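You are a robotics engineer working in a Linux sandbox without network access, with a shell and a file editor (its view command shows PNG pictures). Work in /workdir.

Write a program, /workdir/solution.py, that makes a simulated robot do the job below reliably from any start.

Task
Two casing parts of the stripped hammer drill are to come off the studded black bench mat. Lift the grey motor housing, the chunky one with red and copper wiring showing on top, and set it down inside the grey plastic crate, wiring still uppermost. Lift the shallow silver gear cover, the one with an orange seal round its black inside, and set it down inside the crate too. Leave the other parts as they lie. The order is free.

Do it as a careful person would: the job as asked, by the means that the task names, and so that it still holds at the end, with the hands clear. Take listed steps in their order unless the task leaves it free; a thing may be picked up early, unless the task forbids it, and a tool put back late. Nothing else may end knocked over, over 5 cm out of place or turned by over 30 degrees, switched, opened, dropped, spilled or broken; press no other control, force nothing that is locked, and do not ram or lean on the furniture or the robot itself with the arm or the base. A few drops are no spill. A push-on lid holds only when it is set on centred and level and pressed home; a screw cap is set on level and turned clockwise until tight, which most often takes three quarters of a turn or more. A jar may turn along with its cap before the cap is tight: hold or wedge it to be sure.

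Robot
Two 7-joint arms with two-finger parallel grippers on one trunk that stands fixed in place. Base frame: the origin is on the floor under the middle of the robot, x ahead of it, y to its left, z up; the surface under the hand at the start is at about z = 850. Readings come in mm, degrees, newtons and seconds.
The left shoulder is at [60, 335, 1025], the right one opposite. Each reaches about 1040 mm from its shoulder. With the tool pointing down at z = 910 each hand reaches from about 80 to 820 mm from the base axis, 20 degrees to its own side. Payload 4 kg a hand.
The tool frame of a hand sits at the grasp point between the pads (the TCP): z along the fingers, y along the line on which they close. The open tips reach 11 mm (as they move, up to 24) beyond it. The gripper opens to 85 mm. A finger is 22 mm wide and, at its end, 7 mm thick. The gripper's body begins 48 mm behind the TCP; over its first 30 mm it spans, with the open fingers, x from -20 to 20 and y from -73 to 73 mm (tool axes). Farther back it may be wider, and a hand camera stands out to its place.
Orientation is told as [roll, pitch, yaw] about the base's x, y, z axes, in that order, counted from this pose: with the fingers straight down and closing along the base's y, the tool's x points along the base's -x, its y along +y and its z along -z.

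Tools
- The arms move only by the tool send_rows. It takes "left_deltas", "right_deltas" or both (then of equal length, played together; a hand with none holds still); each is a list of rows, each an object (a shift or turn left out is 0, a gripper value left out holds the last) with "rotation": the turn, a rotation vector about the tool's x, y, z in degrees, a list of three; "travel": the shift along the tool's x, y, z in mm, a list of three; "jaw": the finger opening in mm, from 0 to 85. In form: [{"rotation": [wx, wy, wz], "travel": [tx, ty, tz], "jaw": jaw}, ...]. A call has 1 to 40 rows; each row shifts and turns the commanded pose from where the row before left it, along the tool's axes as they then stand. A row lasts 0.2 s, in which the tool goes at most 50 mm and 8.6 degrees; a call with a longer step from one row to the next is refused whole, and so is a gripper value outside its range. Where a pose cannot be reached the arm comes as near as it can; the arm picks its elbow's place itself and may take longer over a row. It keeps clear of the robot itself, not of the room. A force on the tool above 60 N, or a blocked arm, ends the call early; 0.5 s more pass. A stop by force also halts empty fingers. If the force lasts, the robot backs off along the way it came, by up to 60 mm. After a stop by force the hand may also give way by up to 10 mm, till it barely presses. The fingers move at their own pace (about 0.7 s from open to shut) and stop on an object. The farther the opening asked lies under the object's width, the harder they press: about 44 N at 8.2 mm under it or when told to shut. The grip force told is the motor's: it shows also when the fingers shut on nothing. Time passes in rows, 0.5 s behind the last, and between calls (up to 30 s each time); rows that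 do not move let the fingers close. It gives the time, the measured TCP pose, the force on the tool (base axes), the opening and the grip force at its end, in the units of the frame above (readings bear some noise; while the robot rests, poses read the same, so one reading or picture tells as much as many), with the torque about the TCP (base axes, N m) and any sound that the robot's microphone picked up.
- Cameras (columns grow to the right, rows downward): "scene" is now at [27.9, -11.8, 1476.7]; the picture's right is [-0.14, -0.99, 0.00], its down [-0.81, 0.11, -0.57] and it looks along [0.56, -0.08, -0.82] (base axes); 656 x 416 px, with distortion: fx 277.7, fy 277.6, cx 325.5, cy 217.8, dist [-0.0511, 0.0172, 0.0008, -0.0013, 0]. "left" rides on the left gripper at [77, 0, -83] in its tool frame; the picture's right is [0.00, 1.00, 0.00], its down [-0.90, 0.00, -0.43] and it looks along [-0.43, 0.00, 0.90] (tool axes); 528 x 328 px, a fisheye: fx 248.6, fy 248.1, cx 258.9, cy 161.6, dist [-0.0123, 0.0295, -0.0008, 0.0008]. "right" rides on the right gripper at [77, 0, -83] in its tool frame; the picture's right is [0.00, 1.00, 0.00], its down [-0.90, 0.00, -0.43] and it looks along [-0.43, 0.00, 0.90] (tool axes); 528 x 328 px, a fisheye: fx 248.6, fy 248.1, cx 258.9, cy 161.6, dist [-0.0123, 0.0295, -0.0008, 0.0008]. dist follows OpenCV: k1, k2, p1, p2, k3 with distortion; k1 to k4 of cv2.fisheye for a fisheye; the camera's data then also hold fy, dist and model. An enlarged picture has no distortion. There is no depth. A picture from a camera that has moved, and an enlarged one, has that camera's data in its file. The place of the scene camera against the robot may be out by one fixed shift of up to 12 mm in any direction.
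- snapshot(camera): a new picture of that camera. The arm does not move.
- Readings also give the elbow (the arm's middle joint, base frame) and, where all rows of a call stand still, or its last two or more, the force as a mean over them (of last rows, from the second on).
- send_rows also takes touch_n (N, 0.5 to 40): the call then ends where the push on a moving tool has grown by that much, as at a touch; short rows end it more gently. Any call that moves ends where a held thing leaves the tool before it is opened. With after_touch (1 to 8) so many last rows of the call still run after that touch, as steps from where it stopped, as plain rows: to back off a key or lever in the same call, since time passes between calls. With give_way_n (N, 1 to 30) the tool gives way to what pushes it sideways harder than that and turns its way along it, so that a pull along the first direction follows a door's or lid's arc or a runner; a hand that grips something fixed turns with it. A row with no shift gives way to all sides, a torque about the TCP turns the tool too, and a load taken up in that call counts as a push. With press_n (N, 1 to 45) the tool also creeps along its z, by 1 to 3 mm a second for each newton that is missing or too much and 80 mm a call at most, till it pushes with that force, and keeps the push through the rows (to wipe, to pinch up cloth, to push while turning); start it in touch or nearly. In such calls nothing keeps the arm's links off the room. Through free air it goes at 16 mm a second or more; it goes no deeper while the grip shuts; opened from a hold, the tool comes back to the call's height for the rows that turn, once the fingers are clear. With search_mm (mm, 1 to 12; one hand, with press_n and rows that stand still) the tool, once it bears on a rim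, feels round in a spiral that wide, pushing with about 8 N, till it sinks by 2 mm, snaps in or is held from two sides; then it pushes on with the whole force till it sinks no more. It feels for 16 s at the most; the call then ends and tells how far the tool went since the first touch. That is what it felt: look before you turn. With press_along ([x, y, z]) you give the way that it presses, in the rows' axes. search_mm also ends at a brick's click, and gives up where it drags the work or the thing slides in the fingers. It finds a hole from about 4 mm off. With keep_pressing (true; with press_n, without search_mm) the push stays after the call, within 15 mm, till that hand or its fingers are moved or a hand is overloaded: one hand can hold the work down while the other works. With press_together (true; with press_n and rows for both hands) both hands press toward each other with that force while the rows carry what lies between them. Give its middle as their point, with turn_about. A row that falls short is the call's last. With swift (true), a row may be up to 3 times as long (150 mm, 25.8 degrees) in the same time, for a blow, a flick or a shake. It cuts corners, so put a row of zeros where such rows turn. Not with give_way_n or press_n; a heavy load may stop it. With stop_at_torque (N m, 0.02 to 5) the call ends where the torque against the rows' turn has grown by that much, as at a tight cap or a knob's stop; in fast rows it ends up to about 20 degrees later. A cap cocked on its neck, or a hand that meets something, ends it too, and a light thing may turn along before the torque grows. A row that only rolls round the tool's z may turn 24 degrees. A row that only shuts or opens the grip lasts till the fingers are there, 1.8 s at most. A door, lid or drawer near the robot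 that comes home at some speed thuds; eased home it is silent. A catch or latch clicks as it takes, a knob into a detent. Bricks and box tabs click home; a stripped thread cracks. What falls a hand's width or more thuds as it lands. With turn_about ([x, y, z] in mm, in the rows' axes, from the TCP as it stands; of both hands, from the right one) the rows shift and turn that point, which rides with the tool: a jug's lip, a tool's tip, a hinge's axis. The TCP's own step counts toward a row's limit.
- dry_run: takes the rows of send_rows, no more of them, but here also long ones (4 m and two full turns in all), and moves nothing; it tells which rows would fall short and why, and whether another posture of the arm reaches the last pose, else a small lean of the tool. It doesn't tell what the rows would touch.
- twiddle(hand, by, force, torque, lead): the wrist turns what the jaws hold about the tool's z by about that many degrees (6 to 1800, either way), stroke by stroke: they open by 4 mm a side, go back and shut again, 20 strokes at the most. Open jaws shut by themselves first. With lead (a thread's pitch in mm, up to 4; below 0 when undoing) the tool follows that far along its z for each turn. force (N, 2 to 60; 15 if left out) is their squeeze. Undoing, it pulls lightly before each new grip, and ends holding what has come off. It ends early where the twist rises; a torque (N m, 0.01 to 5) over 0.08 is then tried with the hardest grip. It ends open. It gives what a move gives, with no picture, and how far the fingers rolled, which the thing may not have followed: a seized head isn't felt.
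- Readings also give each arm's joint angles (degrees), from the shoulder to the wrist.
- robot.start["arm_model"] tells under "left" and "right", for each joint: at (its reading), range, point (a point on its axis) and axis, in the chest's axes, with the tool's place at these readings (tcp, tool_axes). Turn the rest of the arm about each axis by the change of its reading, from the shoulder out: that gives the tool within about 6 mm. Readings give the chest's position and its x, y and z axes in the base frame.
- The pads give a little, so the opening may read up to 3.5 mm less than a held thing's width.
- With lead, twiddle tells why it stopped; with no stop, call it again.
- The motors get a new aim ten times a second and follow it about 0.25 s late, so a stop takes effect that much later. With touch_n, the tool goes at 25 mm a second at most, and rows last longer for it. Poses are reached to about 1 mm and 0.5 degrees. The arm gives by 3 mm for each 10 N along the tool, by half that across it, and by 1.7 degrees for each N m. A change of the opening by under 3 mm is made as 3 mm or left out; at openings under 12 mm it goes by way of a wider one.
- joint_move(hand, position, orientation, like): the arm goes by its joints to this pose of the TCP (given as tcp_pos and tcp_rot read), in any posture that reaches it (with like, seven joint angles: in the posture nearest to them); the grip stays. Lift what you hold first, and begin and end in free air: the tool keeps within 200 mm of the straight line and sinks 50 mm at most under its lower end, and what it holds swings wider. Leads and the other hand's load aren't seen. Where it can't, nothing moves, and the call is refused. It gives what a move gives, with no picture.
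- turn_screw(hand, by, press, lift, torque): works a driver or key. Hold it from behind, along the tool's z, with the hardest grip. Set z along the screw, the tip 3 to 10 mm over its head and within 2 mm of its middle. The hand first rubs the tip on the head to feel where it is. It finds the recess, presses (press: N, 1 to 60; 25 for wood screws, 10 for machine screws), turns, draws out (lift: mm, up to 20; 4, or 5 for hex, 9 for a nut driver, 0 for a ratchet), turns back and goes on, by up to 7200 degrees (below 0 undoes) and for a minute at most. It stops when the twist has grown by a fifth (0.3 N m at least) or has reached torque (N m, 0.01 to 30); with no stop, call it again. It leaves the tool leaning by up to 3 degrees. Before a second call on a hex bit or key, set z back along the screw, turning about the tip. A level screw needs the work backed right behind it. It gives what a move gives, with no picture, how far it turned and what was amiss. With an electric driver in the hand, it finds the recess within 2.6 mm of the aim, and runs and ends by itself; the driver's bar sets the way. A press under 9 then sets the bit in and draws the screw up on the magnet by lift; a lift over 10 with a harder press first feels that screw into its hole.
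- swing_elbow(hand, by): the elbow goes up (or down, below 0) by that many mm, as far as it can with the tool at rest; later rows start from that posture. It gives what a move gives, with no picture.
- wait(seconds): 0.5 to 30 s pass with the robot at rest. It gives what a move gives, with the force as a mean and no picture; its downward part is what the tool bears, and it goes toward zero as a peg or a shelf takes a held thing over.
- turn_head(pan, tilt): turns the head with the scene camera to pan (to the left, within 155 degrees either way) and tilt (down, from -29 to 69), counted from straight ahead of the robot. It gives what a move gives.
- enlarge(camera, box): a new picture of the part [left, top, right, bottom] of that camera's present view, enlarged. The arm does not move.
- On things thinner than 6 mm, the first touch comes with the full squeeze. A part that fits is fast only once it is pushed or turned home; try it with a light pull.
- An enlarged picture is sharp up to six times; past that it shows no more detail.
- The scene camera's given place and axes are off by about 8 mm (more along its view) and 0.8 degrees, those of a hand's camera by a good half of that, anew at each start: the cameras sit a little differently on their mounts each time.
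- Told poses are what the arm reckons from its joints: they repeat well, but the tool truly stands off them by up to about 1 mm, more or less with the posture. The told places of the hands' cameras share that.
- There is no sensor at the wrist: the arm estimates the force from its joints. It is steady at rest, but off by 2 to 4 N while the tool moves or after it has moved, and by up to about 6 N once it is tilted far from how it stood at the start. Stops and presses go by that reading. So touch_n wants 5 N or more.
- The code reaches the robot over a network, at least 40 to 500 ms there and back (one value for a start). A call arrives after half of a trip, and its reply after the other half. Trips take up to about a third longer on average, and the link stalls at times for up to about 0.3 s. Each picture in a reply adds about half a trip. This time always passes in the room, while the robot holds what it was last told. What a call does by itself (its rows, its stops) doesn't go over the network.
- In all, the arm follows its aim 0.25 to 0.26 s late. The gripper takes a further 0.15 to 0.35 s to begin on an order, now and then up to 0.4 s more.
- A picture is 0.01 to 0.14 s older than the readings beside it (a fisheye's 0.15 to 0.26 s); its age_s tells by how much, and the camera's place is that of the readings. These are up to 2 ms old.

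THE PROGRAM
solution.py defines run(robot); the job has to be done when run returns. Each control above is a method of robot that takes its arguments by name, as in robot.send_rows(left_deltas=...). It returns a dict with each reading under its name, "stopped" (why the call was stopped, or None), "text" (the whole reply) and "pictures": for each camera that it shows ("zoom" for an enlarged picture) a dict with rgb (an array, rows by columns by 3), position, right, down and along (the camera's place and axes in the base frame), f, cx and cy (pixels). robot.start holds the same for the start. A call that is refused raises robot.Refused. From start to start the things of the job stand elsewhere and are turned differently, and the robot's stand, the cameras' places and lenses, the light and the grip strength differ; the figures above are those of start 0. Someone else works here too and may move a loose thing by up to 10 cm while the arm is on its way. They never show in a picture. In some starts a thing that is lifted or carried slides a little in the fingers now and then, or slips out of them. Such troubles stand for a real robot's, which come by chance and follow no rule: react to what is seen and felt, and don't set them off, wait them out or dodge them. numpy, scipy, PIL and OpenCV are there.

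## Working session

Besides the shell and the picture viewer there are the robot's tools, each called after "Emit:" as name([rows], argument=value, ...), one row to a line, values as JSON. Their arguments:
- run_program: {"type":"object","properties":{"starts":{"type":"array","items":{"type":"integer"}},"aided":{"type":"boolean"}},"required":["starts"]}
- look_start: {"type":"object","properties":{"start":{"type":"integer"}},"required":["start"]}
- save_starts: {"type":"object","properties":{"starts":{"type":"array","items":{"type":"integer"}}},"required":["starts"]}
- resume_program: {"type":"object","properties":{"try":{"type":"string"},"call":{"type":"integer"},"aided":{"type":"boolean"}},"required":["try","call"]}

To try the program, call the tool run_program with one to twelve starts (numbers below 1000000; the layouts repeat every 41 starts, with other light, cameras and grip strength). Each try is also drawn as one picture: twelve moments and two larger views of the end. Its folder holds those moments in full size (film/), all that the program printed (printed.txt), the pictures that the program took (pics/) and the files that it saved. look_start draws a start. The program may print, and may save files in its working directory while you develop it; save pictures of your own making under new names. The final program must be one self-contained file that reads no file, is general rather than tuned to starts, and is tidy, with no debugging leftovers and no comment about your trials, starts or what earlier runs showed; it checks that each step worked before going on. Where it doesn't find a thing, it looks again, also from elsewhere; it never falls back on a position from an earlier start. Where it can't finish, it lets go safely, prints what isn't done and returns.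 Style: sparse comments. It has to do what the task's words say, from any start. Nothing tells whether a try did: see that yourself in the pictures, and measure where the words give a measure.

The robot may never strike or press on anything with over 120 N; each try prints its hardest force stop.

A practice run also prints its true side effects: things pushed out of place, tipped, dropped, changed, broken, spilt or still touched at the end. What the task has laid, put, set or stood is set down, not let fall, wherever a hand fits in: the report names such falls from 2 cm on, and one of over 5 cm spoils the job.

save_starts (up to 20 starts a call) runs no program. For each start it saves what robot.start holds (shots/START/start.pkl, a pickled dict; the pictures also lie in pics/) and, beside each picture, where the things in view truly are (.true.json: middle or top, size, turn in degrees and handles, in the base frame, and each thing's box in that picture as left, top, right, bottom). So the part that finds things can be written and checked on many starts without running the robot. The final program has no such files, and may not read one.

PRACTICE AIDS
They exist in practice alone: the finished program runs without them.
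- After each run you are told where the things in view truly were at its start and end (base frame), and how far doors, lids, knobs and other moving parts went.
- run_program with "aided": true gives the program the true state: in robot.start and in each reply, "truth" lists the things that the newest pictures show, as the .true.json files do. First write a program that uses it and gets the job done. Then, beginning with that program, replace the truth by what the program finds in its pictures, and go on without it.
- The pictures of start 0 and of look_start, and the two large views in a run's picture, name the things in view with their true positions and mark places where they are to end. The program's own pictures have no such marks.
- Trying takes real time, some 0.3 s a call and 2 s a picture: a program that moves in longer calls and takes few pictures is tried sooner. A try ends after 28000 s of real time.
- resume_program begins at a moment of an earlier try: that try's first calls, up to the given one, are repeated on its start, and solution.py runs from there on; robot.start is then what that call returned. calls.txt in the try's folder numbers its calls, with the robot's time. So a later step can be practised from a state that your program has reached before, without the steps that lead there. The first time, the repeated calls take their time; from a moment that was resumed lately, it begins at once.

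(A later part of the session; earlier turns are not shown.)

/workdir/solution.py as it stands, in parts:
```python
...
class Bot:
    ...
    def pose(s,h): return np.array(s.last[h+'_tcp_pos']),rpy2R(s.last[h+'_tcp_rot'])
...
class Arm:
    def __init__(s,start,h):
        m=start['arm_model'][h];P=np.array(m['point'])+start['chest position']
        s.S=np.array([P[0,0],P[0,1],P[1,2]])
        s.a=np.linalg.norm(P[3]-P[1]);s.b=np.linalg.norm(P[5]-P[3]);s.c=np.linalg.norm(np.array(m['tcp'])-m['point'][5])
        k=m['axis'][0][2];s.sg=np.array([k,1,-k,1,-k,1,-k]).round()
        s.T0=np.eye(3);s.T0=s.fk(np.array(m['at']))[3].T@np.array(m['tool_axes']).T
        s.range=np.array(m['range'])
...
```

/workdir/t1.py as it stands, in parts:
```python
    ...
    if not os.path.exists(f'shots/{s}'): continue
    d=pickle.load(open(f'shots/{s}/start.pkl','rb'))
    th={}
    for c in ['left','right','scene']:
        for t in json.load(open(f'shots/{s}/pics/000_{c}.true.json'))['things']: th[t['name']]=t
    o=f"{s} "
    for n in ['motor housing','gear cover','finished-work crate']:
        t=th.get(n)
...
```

```bash
mkdir -p /workdir/src; cd /workdir/src; cat > a_head.py <<'E'
"""Move the gear cover and the motor housing from the bench mat into the crate."""
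from collections import namedtuple

import cv2
import numpy as np
from scipy.spatial.transform import Rotation

MAT_Z = 850.0
UP = np.array([0.0, 0.0, 1.0])
FINGERS_DOWN = np.diag([-1.0, 1.0, -1.0])
OUTWARD = {"left": 1, "right": -1}


class Trouble(Exception):
    """A step did not work out."""


# ---------------------------------------------------------------- geometry

def unit(v):
    return v / np.linalg.norm(v, axis=-1, keepdims=True)


def wrap(deg):
    return (deg + 180) % 360 - 180


def bearing(v):
    return np.degrees(np.arctan2(v[..., 1], v[..., 0]))


def rot_z(deg):
    c, s = np.cos(np.radians(deg)), np.sin(np.radians(deg))
    o = np.zeros_like(c)
    return np.stack([c, -s, o, s, c, o, o, o, o + 1], -1).reshape(o.shape + (3, 3))


def rot_y(deg):
    c, s = np.cos(np.radians(deg)), np.sin(np.radians(deg))
    o = np.zeros_like(c)
    return np.stack([c, o, s, o, o + 1, o, -s, o, c], -1).reshape(o.shape + (3, 3))


def rot_vec(deg):
    return Rotation.from_rotvec(deg, degrees=True).as_matrix()


def turned(axes, v):
    return (axes @ np.asarray(v, float)[..., None])[..., 0]


def leaning(azimuth, tilt):
    """Tool axes with the fingers tilted from straight down toward azimuth, camera on top."""
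    return rot_z(azimuth) @ rot_y(180.0 - tilt) @ rot_z(180.0)


class Pose(namedtuple("Pose", "pos axes")):
    """A place and orientation, or a stack of them."""

    def carry(self, points):
        return points @ self.axes.swapaxes(-1, -2) + self.pos[..., None, :]

    def local(self, points):
        return (points - self.pos) @ self.axes

    def then(self, inner):
        return Pose(self.pos + turned(self.axes, inner.pos), self.axes @ inner.axes)

    def inverse(self):
        back = self.axes.swapaxes(-1, -2)
        return Pose(-turned(back, self.pos), back)

    def shifted(self, by):
        return Pose(self.pos + by, self.axes)

    def pick(self, index):
        return Pose(self.pos[index], self.axes[index])

    @property
    def yaw(self):
        return bearing(self.axes[..., 0])

    @property
    def tilt(self):
        return np.degrees(np.arccos(np.clip(self.axes[..., 2, 2], -1, 1)))

E
cat > b_arm.py <<'E'

# ---------------------------------------------------------------- arm model

def tip_reach(opening):
    """How far the fingertips stand beyond the TCP; they swing forward as they close."""
    return 11 + 0.92 * (np.sqrt(57.15 ** 2 - (opening / 2 - 4.9) ** 2) - 43.04)


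def hand_spheres(opening):
    """Spheres (x, y, z, radius) in the tool frame that cover hand, camera and wrist."""
    half, tip = opening / 2, tip_reach(opening)
    sided = [(0, half + 4, tip - 8, 12), (0, half + 10, tip - 30, 15),
             (0, half / 2 + 31, -45, 20), (0, half / 2 + 31, -68, 20),
             (0, 20, -70, 24), (55, 28, -158, 24)]
    middle = [(0, 0, z, 48) for z in range(-115, -320, -38)]
    middle += [(80, 0, -96, 25), (50, 0, -115, 22)]
    return np.array(sided + [(x, -y, z, r) for x, y, z, r in sided] + middle, float)


class Arm:
    """Shoulder-elbow-wrist model of one arm; swivel is the elbow's angle from straight up."""

    def __init__(self, start, hand):
        model = start["arm_model"][hand]
        points = np.array(model["point"])
        self.shoulder = np.append(points[0, :2], points[1, 2]) + start["chest position"]
        self.upper = np.linalg.norm(points[3] - points[1])
        self.fore = np.linalg.norm(points[5] - points[3])
        self.hand = np.linalg.norm(model["tcp"] - points[5])
        k = round(model["axis"][0][2])
        self.signs = np.array([k, 1, -k, 1, -k, 1, -k])
        self.limits = np.array(model["range"])
        self.mount = np.eye(3)
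        self.mount = self.forward(np.array(model["at"]))[2].axes.T @ np.array(model["tool_axes"]).T

    def forward(self, joints):
        q = np.moveaxis(joints * self.signs, -1, 0)
        upper = rot_z(q[0]) @ rot_y(q[1])
        fore = upper @ rot_z(q[2]) @ rot_y(q[3])
        hand = fore @ rot_z(q[4]) @ rot_y(q[5]) @ rot_z(q[6])
        elbow = self.shoulder + self.upper * upper[..., 2]
        wrist = elbow + self.fore * fore[..., 2]
        return elbow, wrist, Pose(wrist + self.hand * hand[..., 2], hand @ self.mount)

    def spare_reach(self, tool):
        wrist = tool.pos - self.hand * tool.axes[..., 2]
        return self.upper + self.fore - np.linalg.norm(wrist - self.shoulder, axis=-1)

    def inverse(self, tool, swivel=0.0):
        def polar(frame, v):
            v = turned(frame.swapaxes(-1, -2), v)
            return bearing(v), np.degrees(np.arccos(np.clip(v[..., 2], -1, 1)))

        span = tool.pos - self.hand * tool.axes[..., 2] - self.shoulder
        length = np.linalg.norm(span, axis=-1, keepdims=True)
        along = (self.upper ** 2 - self.fore ** 2 + length ** 2) / (2 * length)
        out = np.sqrt(np.maximum(self.upper ** 2 - along ** 2, 1))
        side = unit(np.cross(UP, span))
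        angle = np.radians(swivel)[..., None]
        upper = unit(along * unit(span) + out * (np.cos(angle) * np.cross(unit(span), side)
                                                 + np.sin(angle) * side))
        q1, q2 = polar(np.eye(3), upper)
        backward = abs(wrap(q1 - bearing(span))) > 100
        q1, q2 = wrap(q1 + 180 * backward), np.where(backward, -q2, q2)
        frame = rot_z(q1) @ rot_y(q2)
        q3, q4 = polar(frame, unit(span - self.upper * upper))
        frame = frame @ rot_z(q3) @ rot_y(q4)
        q5, q6 = polar(frame, tool.axes[..., 2])
        q7, _ = polar(frame @ rot_z(q5) @ rot_y(q6), (tool.axes @ self.mount.T)[..., 0])
        return np.stack([q1, q2, q3, q4, q5, q6, q7], -1) * self.signs

    def ease(self, tool, joints, crate):
        """Margin of a posture to reach, joint limits, a straight wrist and the room (about mm)."""
        elbow, wrist, _ = self.forward(joints)
        to_limit = np.minimum(joints - self.limits[:, 0], self.limits[:, 1] - joints).min(-1)
        links = np.stack([a + t * (b - a) for a, b in ((self.shoulder, elbow), (elbow, wrist))
                          for t in (0.25, 0.5, 0.75, 1.0)], -2)
        room = links[..., 2] - (MAT_Z + 100)
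        if crate is not None:
            room = np.minimum(room, wall_distance(crate, links))
        head = np.linalg.norm(links[..., :2], axis=-1).min(-1) - 190
        return np.minimum.reduce([2 * self.spare_reach(tool), 2 * (to_limit - 3),
                                  2 * (joints[..., 5] - 12), room.min(-1) - 60, head])

    def best_posture(self, tools, crate):
        """Swivel and margin that best suit a short run of tool poses (or stacks of them)."""
        swivels = np.array([0.0, -12, 12, -25, 25, -40, 40])
        margins = np.array([np.min([self.ease(t, self.inverse(t, s), crate) for t in tools], 0)
                            for s in swivels])
        best = (np.minimum(margins, 40).T - 0.2 * abs(swivels)).T.argmax(0)
        return swivels[best], np.take_along_axis(margins, best[None], 0)[0]

E
cat > d_plan.py <<'E'

# ---------------------------------------------------------------- planning

COMPASS = rot_z(np.arange(0.0, 360, 15))[..., 0]
Pick = namedtuple("Pick", "grip tool swivel tilt score")


def wall_distance(crate, points):
    local = crate.local(points)
    inside = (CRATE_INNER - abs(local[..., :2])).min(-1)
    outside = np.linalg.norm(np.maximum(abs(local[..., :2]) - CRATE_OUTER, 0), axis=-1)
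    return np.hypot(np.maximum(np.maximum(inside, outside), 0),
                    np.maximum(local[..., 2] - CRATE_HEIGHT, 0))


def hand_clearance(tool, opening, crate):
    spheres = hand_spheres(opening)
    return (wall_distance(crate, tool.carry(spheres[:, :3])) - spheres[:, 3]).min(-1)


def extent(part, pose):
    """How far the part's outline reaches in each compass direction."""
    return (pose.carry(part.hull) @ COMPASS.T).max(-2)


def gaps(first, second):
    """Gaps between two sets of convex outlines, given by their extents."""
    facing = np.roll(second, len(COMPASS) // 2, -1)
    widest = np.full((len(first), len(second)), -np.inf)
    for k in range(len(COMPASS)):
        widest = np.maximum(widest, -first[:, None, k] - facing[None, :, k])
    return widest


def grip_pose(grip, side, tilt):
    """Tool pose in the part's frame, with the fingers' lowest corners just short of the grip's middle."""
    azimuth = grip.closing + 90.0 * side
    axes = leaning(azimuth, tilt)
    corner = np.array([*grip.middle, grip.depth]) - 3 * rot_z(azimuth)[:, 0]
    return Pose(corner - axes @ [-11, 0, tip_reach(grip.width)], axes)


def backed_off(tool, distance):
    return tool.shifted(-distance * tool.axes[..., 2])


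def plan_picks(arm, part, pose, crate):
    """Ways to take the part, best first."""
    picks = []
    for grip in part.grips:
        for side in (1, -1):
            for tilt in np.arange(10.0, 56, 3):
                tool = pose.then(grip_pose(grip, side, tilt))
                run = [tool, backed_off(tool, STAND_OFF), tool.shifted(30 * UP)]
                if min(arm.spare_reach(t) for t in run) < 5:
                    continue
                swivel, margin = arm.best_posture(run, crate)
                margin = min(margin, *(hand_clearance(t, grip.opening, crate) for t in run))
                if margin > 8:
                    score = min(margin, 30) - 0.8 * max(tilt - 22, 0) - 0.1 * abs(swivel) - grip.cost
                    picks.append(Pick(grip, tool, swivel, tilt, score))
    return sorted(picks, key=lambda p: -p.score)


def over_crate(part, tool, in_hand, crate):
    """The tool raised until the part that it holds clears the crate's rim."""
    lowest = tool.then(in_hand).carry(part.hull)[..., 2].min(-1)
    return tool.shifted((crate.pos[2] + CRATE_HEIGHT + 40 - lowest)[..., None] * UP)


Spots = namedtuple("Spots", "tool swivel margin extent")


def plan_spots(arm, part, in_hand, opening, crate):
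    """Workable ways to set the held part on the crate's floor, with their margins."""
    x, y, yaw = (a.ravel() for a in np.meshgrid(np.arange(-120.0, 121, 10), np.arange(-70.0, 71, 10),
                                                np.arange(0.0, 360, 10)))
    local = Pose(np.stack([x, y, np.full_like(x, CRATE_FLOOR)], -1), rot_z(yaw))
    margin = (CRATE_INNER - abs(local.carry(part.hull)[..., :2]).max(-2)).min(-1)
    rest = crate.then(local)
    tool = rest.then(in_hand.inverse())
    askew = abs(wrap(bearing(tool.axes[..., 2]) - bearing(tool.pos - arm.shoulder)))
    keep = (margin > 4) & (askew < 120) & (arm.spare_reach(tool) > 3)
    rest, tool, margin = rest.pick(keep), tool.pick(keep), margin[keep]
    margin = np.minimum(margin, hand_clearance(tool, opening, crate))
    keep = margin > 4
    rest, tool, margin = rest.pick(keep), tool.pick(keep), margin[keep]
    swivel, ease = arm.best_posture([tool, over_crate(part, tool, in_hand, crate)], crate)
    margin = np.minimum(margin, ease)
    keep = np.argsort(-margin)[:(margin > 4).sum()]
    return Spots(tool.pick(keep), swivel[keep], margin[keep], extent(part, rest.pick(keep)))


def choose_spot(spots, others):
    """Index and margin of the spot that leaves most room beside one of the other spots."""
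    if not len(spots.margin):
        raise Trouble("no room to set it down in the crate")
    total = spots.margin
    if others is not None and len(others.margin):
        some = slice(None, None, len(others.margin) // 1000 + 1)
        room = np.minimum(gaps(spots.extent, others.extent[some]), others.margin[some])
        total = np.minimum(total, room.max(1))
    best = np.argmax(total + 0.1 * np.minimum(spots.margin, 40) - 0.05 * abs(spots.swivel))
    return best, total[best]


def plan_route(arm, joints, goal, swivel, crate, opening, load):
    """Joint postures that lead to the goal past bench and crate; load is points held in the tool."""
    start = arm.forward(joints)[2]
    last = arm.inverse(goal, swivel)
    ends = [t.pos - arm.shoulder for t in (start, goal)]
    turn = [bearing(e) for e in ends]
    radius = [np.hypot(*e[:2]) for e in ends]
    askew = [wrap(bearing(t.axes[:, 0] + t.axes[:, 2]) - a) for t, a in zip((start, goal), turn)]
    tilt = [180 - t.tilt for t in (start, goal)]
    lowest = min(start.pos[2], goal.pos[2])
    best = None
    for legs, rise in ((1, 0), (2, 0), (3, 0), (2, 70), (4, 0), (3, 90), (4, 160)):
        stops = [joints]
        for t in np.arange(1, legs) / legs:
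            a, r, s, k, z = (v[0] + t * (v[1] - v[0])
                             for v in (turn, radius, askew, tilt, (ends[0][2], ends[1][2])))
            tool = Pose(arm.shoulder + rot_z(a) @ [r, 0, z + rise], leaning(a + s, k))
            stops.append(arm.inverse(within_reach(arm, tool), t * swivel))
        stops.append(last)
        path = np.concatenate([np.linspace(a, b, 12) for a, b in zip(stops, stops[1:])])
        tools = arm.forward(path)[2]
        room = tools.pos[:, 2] - min(lowest - 40, MAT_Z + 140)
        if crate is not None:
            room = np.minimum(room, hand_clearance(tools, opening, crate))
        if load is not None:
            room = np.minimum(room, wall_distance(crate, tools.carry(load)).min(-1))
            room = np.minimum(room, 50 - 4 * abs(180 - tools.tilt - np.linspace(*tilt, len(path))))
        if best is None or room.min() > best[0]:
            best = room.min(), stops[1:]
        if best[0] > min(20, room[0] - 4, room[-1] - 4):
            break
    if best[0] < 3:
        raise Trouble("no clear way for the arm")
    return best[1]


def within_reach(arm, tool, spare=12):
    """The tool pose, drawn toward the shoulder as far as the arm's length demands."""
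    inward = unit((arm.shoulder - tool.pos + arm.hand * tool.axes[:, 2]) * [1, 1, 0])
    for _ in range(100):
        if arm.spare_reach(tool) >= spare:
            break
        tool = tool.shifted(3 * inward)
    return tool

E
cat > e_rig.py <<'E'

# ---------------------------------------------------------------- moving

class Rig:
    """The robot's controls, in terms of poses."""

    def __init__(self, robot):
        self.robot = robot
        self.now = dict(robot.start)
        self.arms = {hand: Arm(robot.start, hand) for hand in OUTWARD}

    def call(self, control, **arguments):
        try:
            reply = getattr(self.robot, control)(**arguments)
        except self.robot.Refused as why:
            raise Trouble(f"{control} was refused: {why}") from None
        self.now.update(reply)
        DEBUG(self, control, arguments, reply)
        return reply

    def tool(self, hand):
        axes = Rotation.from_euler("xyz", self.now[f"{hand}_tcp_rot"], degrees=True).as_matrix()
        return Pose(np.array(self.now[f"{hand}_tcp_pos"]), axes @ FINGERS_DOWN)

    def opening(self, hand):
        return self.now[f"{hand}_grip_width"]

    def line(self, hand, *goals, step=25.0, jaw=None, **options):
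        """Straight moves through the goals; gives the reason of an early stop, or None."""
        rows, at = [], self.tool(hand)
        for goal in goals:
            shift = goal.pos - at.pos
            turn = Rotation.from_matrix(at.axes.T @ goal.axes).as_rotvec(degrees=True)
            count = int(max(np.linalg.norm(shift) / step, np.linalg.norm(turn) / 5)) + 1
            for i in range(count):
                axes = at.axes @ rot_vec(turn * i / count)
                rows.append({"travel": (shift @ axes / count).tolist(), "rotation": (turn / count).tolist()})
            at = goal
        if jaw is not None:
            rows[0]["jaw"] = float(jaw)
        for i in range(0, len(rows), 40):
            stopped = self.call("send_rows", **{f"{hand}_deltas": rows[i:i + 40]}, **options)["stopped"]
            if stopped:
                return stopped
        return None

    def jaws(self, hand, opening):
        self.call("send_rows", **{f"{hand}_deltas": [{"jaw": float(opening)}]})

    def swing(self, hand, tool, joints):
        angles = Rotation.from_matrix(tool.axes @ FINGERS_DOWN).as_euler("xyz", degrees=True)
        stopped = self.call("joint_move", hand=hand, position=tool.pos.tolist(),
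                            orientation=angles.tolist(), like=joints.tolist())["stopped"]
        if stopped:
            raise Trouble(stopped)

    def travel(self, hand, goal, swivel, crate, load=None):
        arm = self.arms[hand]
        joints = np.array(self.now[f"{hand}_joint angles"])
        for stop in plan_route(arm, joints, goal, swivel, crate, self.opening(hand), load):
            self.swing(hand, arm.forward(stop)[2], stop)

    def side_pose(self, hand):
        azimuth = 62.0 * OUTWARD[hand]
        pos = self.arms[hand].shoulder + rot_z(azimuth) @ [480, 0, 190]
        return Pose(pos, leaning(azimuth, 15.0))

    def picture(self, camera):
        return self.call("snapshot", camera=camera)["pictures"][camera]

E
cat > c_parts_tmp.py <<'E'

CRATE_OUTER = np.array([200.0, 150.0])
CRATE_INNER = np.array([181.0, 131.0])
CRATE_HEIGHT, CRATE_FLOOR = 170.0, 12.0
STAND_OFF = 70.0
Grip = namedtuple("Grip", "middle closing width opening depth touch cost")
Part = namedtuple("Part", "name hull grips")
def prism(o,h): return np.array([(x,y,z) for x,y in o for z in (0,h)],float)
COVER=Part('gear cover',prism([(-72,-25),(-56,-43),(-35,-53),(0,-57),(33,-56),(61,-36),(70,30),(49,55),(7,54),(-41,49),(-61,36)],28),
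  [Grip((20,45.5),90.,18,46,17.5,15.6,0),Grip((12,-48),90.,15,44,17.5,15.6,0),Grip((59,0),-5.,15,44,17.5,15.6,2),Grip((-60,14),0.,4,24,17.5,15.6,12)])
HOUSING=Part('motor housing',prism([(-73,11),(-58,-42),(-50,-51),(30,-72),(52,-58),(72,-15),(71,42),(55,64),(35,73),(-20,60),(-46,50),(-66,26)],70),
  [Grip((-12.3,3.2),8.4,67,84,73,70,0)])
E
cat > f_aided.py <<'E'
import pickle
LOG=[];TRUTH={};PICS=[]
def DEBUG(rig,control,a,r):
    for t in r.get('truth') or []: TRUTH[t['name']]=t
    h=a.get('hand') or ('left' if 'left_deltas' in a else 'right' if 'right_deltas' in a else None)
    n=rig.now
    if h: print(n['time_s'],control,h,n[h+'_tcp_pos'],n[h+'_tcp_rot'],'F',n[h+'_force'],n[h+'_moment'],'w',n[h+'_grip_width'],n[h+'_grip_force'],'q',np.round(n[h+'_joint angles']).astype(int).tolist(),r['stopped'] or '',[l for l in r['text'].split('\n') if 'sound' in l or 'heard' in l] or '')
    for c,p in (r.get('pictures') or {}).items():
        PICS.append((c,a.get('camera'),p,{k:v for k,v in n.items() if k not in('pictures','truth','text','arm_model')},{k:TRUTH.get(k) for k in('motor housing','gear cover','finished-work crate')}))
        print(n['time_s'],control,c,[(t['name'][:5],t['centre'],t['yaw'],t['tilt']) for t in r.get('truth') or [] if t['name'] in('motor housing','gear cover','finished-work crate')])
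def truth(n):
    t=TRUTH[n];return Pose(np.array([*t['centre'][:2],t['foot_top_z'][0]]),rot_z(t['yaw']))
def project(c,P):
    d=P-c['position'];x,y,z=d@c['right'],d@c['down'],d@c['along']
    if c.get('model')=='fisheye':
        r=np.hypot(x,y);g=np.arctan2(r,z)/r;return np.array([x*g*c['f']+c['cx'],y*g*c['f']+c['cy']])
    return np.array([x/z*c['f']+c['cx'],y/z*c['f']+c['cy']])
def zoom(rig,cam,c,P,mm):
    u,v=project(c,P);h=mm*c['f']/np.linalg.norm(P-c['position']);H,W=c['rgb'].shape[:2]
    rig.call('enlarge',camera=cam,box=[int(max(u-h,0)),int(max(v-h,0)),int(min(u+h,W)),int(min(v+h,H))])
def run(robot):
    try: run2(robot)
    finally: pickle.dump(PICS,open('pics.pkl','wb'))
def run2(robot):
    rig=Rig(robot)
    for t in robot.start['truth']: TRUTH[t['name']]=t
    for h in OUTWARD:
        t=rig.tool(h);rig.line(h,t.shifted(max(1170-t.pos[2],1)*UP),step=45)
        g=rig.side_pose(h);rig.swing(h,g,rig.arms[h].inverse(g))
    rig.call('turn_head',pan=-8,tilt=52)
    sc=rig.picture('scene')
    for part in (COVER,HOUSING): zoom(rig,'scene',sc,truth(part.name).pos+30*UP,130)
    other=None
    for part,h in ((COVER,'right'),(HOUSING,'left')):
        arm=rig.arms[h];crate=truth('finished-work crate')
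        for attempt in range(3):
            pk=plan_picks(arm,part,truth(part.name),crate)[0];print('pick',pk.grip,pk.tilt,pk.swivel,pk.score)
            g=pk.grip
            view=within_reach(arm,backed_off(pk.tool,STAND_OFF).shifted(50*UP))
            rig.travel(h,view,pk.swivel,crate)
            c=rig.picture(h)
            p0=truth(part.name)
            pk=plan_picks(arm,part,p0,crate)[0];g=pk.grip
            rig.travel(h,backed_off(pk.tool,STAND_OFF),pk.swivel,crate)
            c=rig.picture(h);zoom(rig,h,c,p0.pos+50*UP,110)
            rig.line(h,backed_off(pk.tool,18),jaw=g.opening)
            c=rig.picture(h)
            p1=truth(part.name)
            if np.linalg.norm(p1.pos-p0.pos)>3:
                print('MOVED');rig.line(h,view);continue
            st=rig.line(h,backed_off(pk.tool,-14),step=2,touch_n=6)
            t=rig.tool(h);corner=t.pos+t.axes@[-11,0,tip_reach(g.opening)];print('corner',p1.local(corner))
            tool=pk.tool.shifted(UP*np.clip(corner[2]-p1.pos[2]-g.touch,-2,2))
            rig.line(h,tool)
            rig.jaws(h,0)
            rig.picture(h)
            in_hand=rig.tool(h).inverse().then(truth(part.name))
            up=within_reach(arm,over_crate(part,tool,in_hand,crate))
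            st=rig.line(h,tool.shifted(30*UP),step=8)
            rig.picture(h)
            st=st or rig.line(h,up)
            rig.picture(h)
            if st or rig.opening(h)<g.width-6:
                print('LOST');rig.line(h,up,jaw=85);rig.picture(h);rig.picture('scene');continue
            spots=plan_spots(arm,part,in_hand,g.opening,crate)
            if part is COVER:
                hp=truth(HOUSING.name);k=plan_picks(rig.arms['left'],HOUSING,hp,crate)[0]
                other=plan_spots(rig.arms['left'],HOUSING,k.tool.inverse().then(hp),85,crate)
            i,m=choose_spot(spots,other);print('spot',m,spots.margin[i],spots.swivel[i],len(spots.margin))
            down=spots.tool.pick(i);above=over_crate(part,down,in_hand,crate)
            try: rig.travel(h,above,spots.swivel[i],crate,in_hand.carry(part.hull))
            except Trouble as e:
                print('LOST',e);rig.jaws(h,85);rig.picture(h);rig.picture('scene');continue
            rig.picture(h);rig.picture('scene')
            st=rig.line(h,down.shifted(15*UP))
            rig.picture(h)
            st=rig.line(h,down.shifted(-10*UP),step=2,touch_n=6)
            rig.picture(h)
            rig.jaws(h,g.opening)
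            rig.line(h,rig.tool(h).shifted(30*UP),above)
            rig.picture(h)
            other=Spots(None,None,np.array([99.]),extent(part,truth(part.name))[None])
            break
        rig.travel(h,rig.side_pose(h),0.,crate)
        rig.picture('scene')
E
cat a_head.py c_parts_tmp.py b_arm.py d_plan.py e_rig.py f_aided.py > ../solution.py; cd ..; cat > t2.py <<'E'
from solution import *
import json,os,time
for s in range(40):
    if not os.path.exists(f'shots/{s}/start.pkl'): continue
    d=pickle.load(open(f'shots/{s}/start.pkl','rb'))
    for c in ['left','right','scene']:
        for t in json.load(open(f'shots/{s}/pics/000_{c}.true.json'))['things']: TRUTH[t['name']]=t
    t0=time.time()
    crate=truth('finished-work crate');o=[];sp=[];pks=[]
    for part,h in ((COVER,'right'),(HOUSING,'left')):
        arm=Arm(d,h);p=truth(part.name);pk=plan_picks(arm,part,p,crate)
        if not pk: print(s,'nopick',part.name);break
        k=pk[0];o+=[part.grips.index(k.grip),k.tilt,k.swivel,round(k.score)]
        ih=k.tool.inverse().then(p);sp.append(plan_spots(arm,part,ih,k.grip.opening,crate));pks.append((arm,k,ih,part))
    else:
        i,m=choose_spot(*sp);j,m2=choose_spot(sp[1],Spots(None,None,np.array([99.]),sp[0].extent[[i]]))
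        for (arm,k,ih,part),S,n in zip(pks,sp,(i,j)):
            up=within_reach(arm,over_crate(part,k.tool,ih,crate));ab=over_crate(part,S.tool.pick(n),ih,crate)
            try: r=plan_route(arm,arm.inverse(up,k.swivel),ab,S.swivel[n],crate,k.grip.width,ih.carry(part.hull));o+=[len(r),r[-1].round().astype(int).tolist()]
            except Trouble as e: o.append(str(e))
        print(s,*o,round(m),round(m2),len(sp[0].margin),len(sp[1].margin),round(time.time()-t0,1))
E
python3 t2.py
```

```text
0 1 22.0 0.0 30 0 22.0 0.0 30 1 [-31, 0, 0, 100, -22, 81, 95] 1 [54, 37, -16, 39, 7, 83, 7] 27 27 3332 595 0.8
1 2 40.0 0.0 14 0 31.0 0.0 23 2 [15, 19, 0, 86, 37, 91, -115] 1 [48, 47, 0, 23, -24, 90, 49] 28 28 1409 774 0.5
2 2 19.0 0.0 28 0 13.0 0.0 30 1 [15, 6, 0, 92, 19, 86, -105] 1 [63, 49, -27, 14, 25, 106, -6] 8 8 3283 10 0.7
3 0 28.0 0.0 23 0 13.0 0.0 30 2 [-35, 0, 0, 102, -25, 90, 118] 1 [57, 40, -31, 33, 24, 97, -12] 26 26 2459 269 0.8
4 2 37.0 0.0 12 0 22.0 0.0 30 2 [20, 3, 0, 105, 38, 77, -102] 1 [61, 48, -28, 19, 20, 93, 7] 19 19 1328 99 0.5Traceback (most recent call last):
  File "/workdir/t2.py", line 16, in <module>
    i,m=choose_spot(*sp);j,m2=choose_spot(sp[1],Spots(None,None,np.array([99.]),sp[0].extent[[i]]))
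                              ~~~~~~~~~~~^^^^^^^^^^^^^^^^^^^^^^^^^^^^^^^^^^^^^^^^^^^^^^^^^^^^^^^^^^
  File "/workdir/solution.py", line 287, in choose_spot
    raise Trouble("no room to set it down in the crate")
solution.Trouble: no room to set it down in the crate
```

```bash
cd /workdir/src; python3 - <<'E'
s=open('d_plan.py').read()
s=s.replace('''def plan_route(''','''def choose_pick(arm, part, pose, crate, others):
    """The pick that is easiest both to make and to set down, with its spots in the crate."""
    best = None
    for pick in plan_picks(arm, part, pose, crate):
        if best is not None and pick.score + 25 <= best[0]:
            break
        spots = plan_spots(arm, part, pick.tool.inverse().then(pose), pick.grip.opening, crate)
        margin = choose_spot(spots, others)[1] if len(spots.margin) else 0
        if margin > 4 and (best is None or pick.score + min(margin, 25) > best[0]):
            best = pick.score + min(margin, 25), pick, spots
    if best is None:
        raise Trouble("no grip is within reach")
    return best[1:]


def plan_route(''')
open('d_plan.py','w').write(s)
s=open('f_aided.py').read()
s=s.replace("pk=plan_picks(arm,part,truth(part.name),crate)[0]","pk=choose_pick(arm,part,truth(part.name),crate,other)[0]").replace("pk=plan_picks(arm,part,p0,crate)[0]","pk=choose_pick(arm,part,p0,crate,other)[0]")
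a=s.index("            if part is COVER:");b=s.index("            i,m=choose")
s=s[:a]+s[b:]
s=s.replace("    other=None\n","    other=choose_pick(rig.arms['left'],HOUSING,truth(HOUSING.name),truth('finished-work crate'),None)[1]\n")
open('f_aided.py','w').write(s)
E
cat a_head.py c_parts_tmp.py b_arm.py d_plan.py e_rig.py f_aided.py > ../solution.py; cd ..; cat > t2.py <<'E'
from solution import *
import json,os,time
for s in range(40):
    if not os.path.exists(f'shots/{s}/start.pkl'): continue
    d=pickle.load(open(f'shots/{s}/start.pkl','rb'))
    for c in ['left','right','scene']:
        for t in json.load(open(f'shots/{s}/pics/000_{c}.true.json'))['things']: TRUTH[t['name']]=t
    t0=time.time()
    crate=truth('finished-work crate');o=[]
    other=choose_pick(Arm(d,'left'),HOUSING,truth(HOUSING.name),crate,None)[1]
    for part,h in ((COVER,'right'),(HOUSING,'left')):
        arm=Arm(d,h);p=truth(part.name);k,S=choose_pick(arm,part,p,crate,other)
        n,m=choose_spot(S,other);other=Spots(None,None,np.array([99.]),S.extent[[n]])
        o+=['|',part.grips.index(k.grip),k.tilt,k.swivel,round(k.score),round(m)]
        ih=k.tool.inverse().then(p)
        up=within_reach(arm,over_crate(part,k.tool,ih,crate));ab=over_crate(part,S.tool.pick(n),ih,crate)
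        try: r=plan_route(arm,arm.inverse(up,k.swivel),ab,S.swivel[n],crate,k.grip.width,ih.carry(part.hull));o+=[len(r),r[-1].round().astype(int).tolist()]
        except Trouble as e: o.append(str(e))
    print(s,*o,round(time.time()-t0,1))
E
python3 t2.py
```

```text
0 | 1 22.0 0.0 30 27 1 [-31, 0, 0, 100, -22, 81, 95] | 0 22.0 0.0 30 27 1 [54, 37, -16, 39, 7, 83, 7] 1.2
1 | 2 40.0 0.0 14 28 2 [15, 19, 0, 86, 37, 91, -115] | 0 31.0 0.0 23 28 1 [48, 47, 0, 23, -24, 90, 49] 0.7
2 | 2 19.0 0.0 28 28 1 [10, 12, 0, 86, 17, 91, -118] | 0 19.0 0.0 30 28 1 [60, 45, -29, 24, 25, 94, -8] 1.4
3 | 0 28.0 0.0 23 26 2 [-35, 0, 0, 102, -25, 90, 118] | 0 13.0 0.0 30 26 1 [57, 40, -31, 33, 24, 97, -12] 1.1
4 | 2 34.0 0.0 12 27 1 [18, 2, 0, 103, 35, 76, -98] | 0 25.0 0.0 28 27 1 [59, 48, -46, 25, 40, 89, -10] 1.1
5 | 0 28.0 0.0 25 15 1 [0, 8, 0, 94, 27, 67, -71] | 0 40.0 0.0 16 15 1 [63, 53, -27, 17, 27, 71, -6] 1.8
6 | 0 31.0 0.0 23 27 2 [13, 4, 0, 101, 32, 74, -91] | 0 22.0 0.0 30 27 1 [57, 38, 0, 38, -9, 85, 24] 0.9
7 | 2 28.0 0.0 23 31 2 [10, 0, 0, 102, 25, 90, -118] | 0 19.0 0.0 30 36 1 [58, 43, -14, 26, 5, 93, 16] 0.8
8 | 3 37.0 0.0 4 30 2 [27, 2, 0, 105, 33, 90, -121] | 0 28.0 0.0 25 33 1 [45, 43, -14, 29, -15, 95, 61] 0.8
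9 | 0 31.0 0.0 23 27 1 [-23, 8, 0, 95, -29, 61, 66] | 0 40.0 0.0 16 27 1 [59, 52, -45, 25, 48, 71, -18] 1.2
10 | 2 40.0 0.0 -7 22 2 [24, 1, 0, 109, 41, 76, -104] | 0 22.0 0.0 30 27 1 [58, 48, -45, 23, 36, 93, -2] 1.0Traceback (most recent call last):
  File "/workdir/t2.py", line 12, in <module>
    arm=Arm(d,h);p=truth(part.name);k,S=choose_pick(arm,part,p,crate,other)
                                        ~~~~~~~~~~~^^^^^^^^^^^^^^^^^^^^^^^^
  File "/workdir/solution.py", line 308, in choose_pick
    raise Trouble("no grip is within reach")
solution.Trouble: no grip is within reach
```

```bash
cd /workdir; cat > t3.py <<'E'
from solution import *
import json
s=11
d=pickle.load(open(f'shots/{s}/start.pkl','rb'))
for c in ['left','right','scene']:
    for t in json.load(open(f'shots/{s}/pics/000_{c}.true.json'))['things']: TRUTH[t['name']]=t
crate=truth('finished-work crate');arm=Arm(d,'right');p=truth('gear cover')
for g in COVER.grips:
  for side in (1,-1):
    for tilt in (35.,45.,55.):
        t=p.then(grip_pose(g,side,tilt))
        if arm.spare_reach(t)>-30: print(g.middle,side,tilt,arm.spare_reach(t).round(),arm.inverse(t).round(),arm.best_posture([t,backed_off(t,70)],crate))
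E
python3 t3.py
```

```text
(20, 45.5) -1 35.0 -4.0 [  4.  80.   0.   0. -32.  85.  65.] (np.float64(0.0), np.float64(-37.289497160617174))
(20, 45.5) -1 45.0 18.0 [  1.  72.   0.  26. -45.  70.  81.] (np.float64(0.0), np.float64(-23.07072136925717))
(20, 45.5) -1 55.0 34.0 [ -2.  71.   0.  35. -59.  67.  95.] (np.float64(0.0), np.float64(-21.733808704784224))
(59, 0) -1 35.0 -24.0 [ 26.  81.   0.   0.  27.  76. -51.] (np.float64(0.0), np.float64(-48.42066254450788))
(59, 0) -1 45.0 9.0 [ 29.  75.   0.  18.  40.  62. -64.] (np.float64(0.0), np.float64(-28.652073325033598))
(59, 0) -1 55.0 36.0 [ 31.  71.  -0.  36.  59.  52. -85.] (np.float64(0.0), np.float64(-21.044568880408406))
(-60, 14) -1 35.0 75.0 [ 18.  57.  -0.  53.  29.  45. -54.] (np.float64(0.0), np.float64(1.9271839667148924))
(-60, 14) -1 45.0 116.0 [ 21.  54.   0.  66.  53.  34. -79.] (np.float64(0.0), np.float64(6.049965416818168))
(-60, 14) -1 55.0 149.0 [  23.   55.    0.   75.   84.   34. -111.] (np.float64(0.0), np.float64(5.84349246763982))
```

```bash
cd /workdir/src; python3 - <<'E'
s=open('b_arm.py').read()
a=s.index("        links = np.stack(");b=s.index("    def best_posture")
s=s[:a]+'''        upper = np.stack([self.shoulder + t * (elbow - self.shoulder) for t in np.linspace(0.16, 1, 15)], -2)
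        fore = np.stack([elbow + t * (wrist - elbow) for t in np.linspace(0.1, 1, 8)], -2)
        links = np.concatenate([upper, fore], -2)
        room = links[..., 2] - (MAT_Z + 100)
        if crate is not None:
            room = np.minimum(room, wall_distance(crate, links))
        head = np.linalg.norm(links[..., :2], axis=-1).min(-1) - 190
        return np.minimum.reduce([2 * self.spare_reach(tool), 2 * (to_limit - 3),
                                  2 * (joints[..., 5] - 12), room.min(-1) - 48, head])

'''+s[b:]
open('b_arm.py','w').write(s)
s=open('c_parts_tmp.py').read()
s=s.replace("Grip((-60,14),0.,4,24,17.5,15.6,12)","Grip((-60,14),0.,4,24,17.5,15.6,8),Grip((-31,12),146.,7,30,17.5,15.6,0),Grip((53,35),40.,18,44,17.5,15.6,8)")
open('c_parts_tmp.py','w').write(s)
E
cat a_head.py c_parts_tmp.py b_arm.py d_plan.py e_rig.py f_aided.py > ../solution.py; cd ..; cat > t3.py <<'E'
from solution import *
import json,os
for s in range(40):
    if not os.path.exists(f'shots/{s}/start.pkl'): continue
    d=pickle.load(open(f'shots/{s}/start.pkl','rb'))
    for c in ['left','right','scene']:
        for t in json.load(open(f'shots/{s}/pics/000_{c}.true.json'))['things']: TRUTH[t['name']]=t
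    crate=truth('finished-work crate');p=truth('gear cover');o=[]
    for h in ('right','left'):
        arm=Arm(d,h)
        o+=[h[0]]+[(COVER.grips.index(k.grip),int(k.tilt),int(min(arm.best_posture([k.tool],crate)[1],99))) for k in plan_picks(arm,COVER,p,crate)[:3]]
    print(s,crate.pos[:2],crate.yaw.round(),p.pos[:2],*o)
E
python3 t3.py
```

```text
0 [ 390. -330.] -90.0 [ 849. -136.] r (1, 22, 36) (2, 22, 34) (1, 25, 43) l (2, 43, 45) (2, 40, 35) (2, 46, 37)
1 [ 440. -330.] -90.0 [ 924. -123.] r (2, 40, 46) (3, 34, 56) (3, 31, 38) l (2, 55, 45) (2, 52, 30) (4, 55, 32)
2 [ 409. -325.] 178.0 [778. -46.] r (2, 16, 35) (2, 19, 41) (2, 22, 46) l (4, 22, 52) (4, 25, 59) (4, 28, 62)
3 [ 340. -330.] -90.0 [ 790. -147.] r (0, 22, 33) (0, 19, 28) (0, 25, 36) l (3, 28, 42) (3, 31, 56) (3, 34, 59)
4 [ 395. -355.] 4.0 [ 848. -142.] r (2, 28, 29) (2, 31, 33) (2, 25, 23) l (4, 40, 48) (4, 43, 42) (4, 46, 46)
5 [ 475. -437.] 177.0 [ 906. -124.] r (0, 28, 46) (0, 31, 57) (1, 31, 40) l (1, 55, 36) (5, 46, 41) (5, 49, 38)
6 [ 390. -330.] -90.0 [ 885. -127.] r (0, 31, 31) (0, 34, 39) (0, 37, 46) l (3, 46, 50) (5, 46, 43) (3, 49, 51)
7 [ 363. -343.] 90.0 [828. -46.] r (2, 25, 34) (2, 22, 26) (2, 28, 40) l (4, 31, 55) (4, 34, 58) (4, 37, 48)
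8 [ 376. -302.] 92.0 [928. -97.] r (3, 40, 31) (3, 37, 26) (3, 43, 35) l (2, 49, 32) (2, 52, 38) (2, 55, 29)
9 [ 459. -384.] 12.0 [ 914. -141.] r (0, 31, 31) (1, 31, 29) (0, 34, 40) l (5, 52, 39) (5, 49, 30) (5, 55, 29)
10 [ 395. -339.] 8.0 [901. -85.] r (2, 43, 23) (2, 40, 20) (2, 37, 16) l (4, 43, 40) (4, 46, 36) (4, 49, 40)
11 [ 344. -362.] -176.0 [ 884. -133.] r l (2, 46, 39) (4, 52, 47) (4, 49, 33)
12 [ 340. -380.] -90.0 [ 783. -191.] r (4, 16, 31) (4, 19, 35) (4, 22, 38) l (0, 34, 53) (0, 37, 56) (0, 40, 58)
13 [ 366. -290.] 88.0 [ 921. -174.] r (3, 34, 33) (3, 31, 26) (3, 37, 38) l (2, 55, 24)
14 [ 390. -380.] -90.0 [ 839. -176.] r (4, 22, 43) (2, 19, 38) (2, 22, 49) l (4, 49, 44) (0, 52, 47) (0, 49, 34)
15 [ 437. -452.] 9.0 [ 828. -146.] r (2, 19, 38) (2, 22, 44) (2, 25, 49) l (4, 37, 44) (4, 40, 51) (4, 43, 38)
16 [ 331. -356.] 89.0 [828. -96.] r (2, 31, 30) (2, 28, 27) (2, 25, 23) l (4, 34, 53) (4, 37, 56) (4, 40, 41)
17 [ 429. -304.] 3.0 [896. -57.] r (0, 31, 32) (0, 34, 39) (0, 37, 44) l (1, 40, 52) (1, 43, 51) (0, 46, 37)
18 [ 340. -330.] -90.0 [ 813. -118.] r (1, 25, 28) (1, 28, 33) (0, 28, 28) l (0, 43, 51) (0, 40, 36) (0, 46, 52)
19 [ 440. -330.] -90.0 [ 947. -132.] r (2, 40, 46) (2, 43, 41) (2, 46, 41) l (4, 55, 19)
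21 [ 340. -330.] -90.0 [ 843. -140.] r (0, 22, 27) (0, 25, 32) (0, 28, 36) l (1, 40, 52) (1, 43, 54) (1, 46, 52)
22 [ 390. -330.] -90.0 [ 861. -137.] r (1, 25, 34) (4, 25, 31) (1, 28, 44) l (0, 49, 48) (0, 52, 48) (0, 55, 41)
23 [ 390. -330.] -90.0 [ 863. -105.] r (1, 28, 37) (1, 31, 45) (4, 31, 30) l (0, 49, 48) (0, 46, 34) (0, 52, 50)
24 [ 513. -391.] 15.0 [ 954. -136.] r (2, 40, 39) (2, 43, 47) (2, 46, 46) l
25 [ 340. -280.] -90.0 [812. -98.] r (1, 22, 33) (1, 19, 28) (1, 25, 36) l (2, 31, 52) (2, 34, 57) (2, 37, 59)
26 [ 390. -280.] -90.0 [849. -90.] r (1, 22, 41) (1, 25, 49) (0, 28, 30) l (2, 37, 53) (2, 40, 55) (2, 43, 51)
27 [ 431. -354.] -3.0 [ 850. -136.] r (2, 28, 31) (4, 31, 33) (3, 19, 37) l (2, 40, 52) (4, 43, 48) (2, 43, 53)
28 [ 384. -353.] 91.0 [841. -76.] r (4, 28, 33) (2, 28, 39) (4, 31, 40) l (2, 34, 54) (4, 37, 53) (2, 37, 56)
29 [ 440. -330.] -90.0 [ 897. -142.] r (1, 28, 56) (1, 31, 59) (0, 31, 41) l (2, 55, 28) (5, 52, 25) (5, 55, 10)
30 [ 397. -370.] 173.0 [ 883. -138.] r (4, 31, 28) (4, 34, 33) (4, 37, 36) l (1, 49, 40) (1, 52, 39) (1, 55, 45)
31 [ 497. -397.] 10.0 [ 907. -137.] r (0, 28, 46) (0, 31, 56) (0, 34, 59) l (1, 49, 39) (1, 52, 40) (0, 55, 42)
32 [ 390. -330.] -90.0 [ 860. -137.] r (0, 22, 44) (0, 25, 52) (0, 19, 34) l (1, 40, 51) (0, 43, 41) (1, 43, 44)
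33 [ 390. -380.] -90.0 [ 813. -198.] r (4, 16, 39) (4, 19, 47) (4, 22, 52) l (2, 40, 47) (4, 43, 49) (2, 43, 53)
34 [ 390. -330.] -90.0 [ 890. -137.] r (2, 31, 36) (2, 34, 44) (2, 37, 44) l (4, 46, 45) (4, 49, 38) (4, 52, 39)
35 [ 284. -234.] -91.0 [ 782. -186.] r (0, 25, 8) (1, 25, 8) (0, 28, 10) l (1, 43, 48) (5, 34, 51) (1, 46, 51)
36 [ 406. -349.] 2.0 [ 930. -117.] r (0, 40, 29) (0, 37, 25) (0, 43, 30) l (5, 52, 40) (5, 49, 30) (5, 55, 40)
37 [ 381. -292.] -87.0 [ 882. -174.] r (0, 22, 32) (0, 25, 41) (0, 28, 48) l (1, 49, 37) (1, 52, 47) (1, 55, 35)
38 [ 394. -415.] 3.0 [ 828. -145.] r (2, 28, 30) (2, 25, 25) (2, 31, 33) l (4, 37, 52) (4, 40, 53) (4, 43, 40)
39 [ 390. -330.] -90.0 [ 867. -141.] r (2, 25, 39) (2, 28, 48) (2, 31, 53) l (4, 46, 43) (4, 49, 41) (4, 43, 30)
```

```bash
cd /workdir/src; python3 - <<'E'
s=open('b_arm.py').read()
s=s.replace('''        model = start["arm_model"][hand]
''','''        self.name = hand
        model = start["arm_model"][hand]
''')
open('b_arm.py','w').write(s)
s=open('d_plan.py').read()
s=s.replace('"grip tool swivel tilt score"','"arm grip tool swivel tilt score"').replace("Pick(grip,","Pick(arm, grip,")
s=s.replace("def choose_pick(arm,","def choose_pick(arms,").replace("""    for pick in plan_picks(arm, part, pose, crate):
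        if best""","""    picks = [pick for arm in arms for pick in plan_picks(arm, part, pose, crate)]
    for pick in sorted(picks, key=lambda p: -p.score):
        if best""").replace("spots = plan_spots(arm, part, pick","spots = plan_spots(pick.arm, part, pick").replace("return sorted(picks, key=lambda p: -p.score)","return picks").replace('"""Ways to take the part, best first."""','"""Ways in which this arm can take the part."""')
open('d_plan.py','w').write(s)
s=open('f_aided.py').read()
s=s.replace("choose_pick(rig.arms['left'],","choose_pick(rig.arms.values(),").replace("choose_pick(arm,","choose_pick([arm],")
s=s.replace("arm=rig.arms[h];crate=truth('finished-work crate')","crate=truth('finished-work crate');arm=choose_pick(rig.arms.values(),part,truth(part.name),crate,other)[0].arm;h=arm.name")
open('f_aided.py','w').write(s)
E
cat a_head.py c_parts_tmp.py b_arm.py d_plan.py e_rig.py f_aided.py > ../solution.py
```

```text
(no output)
```

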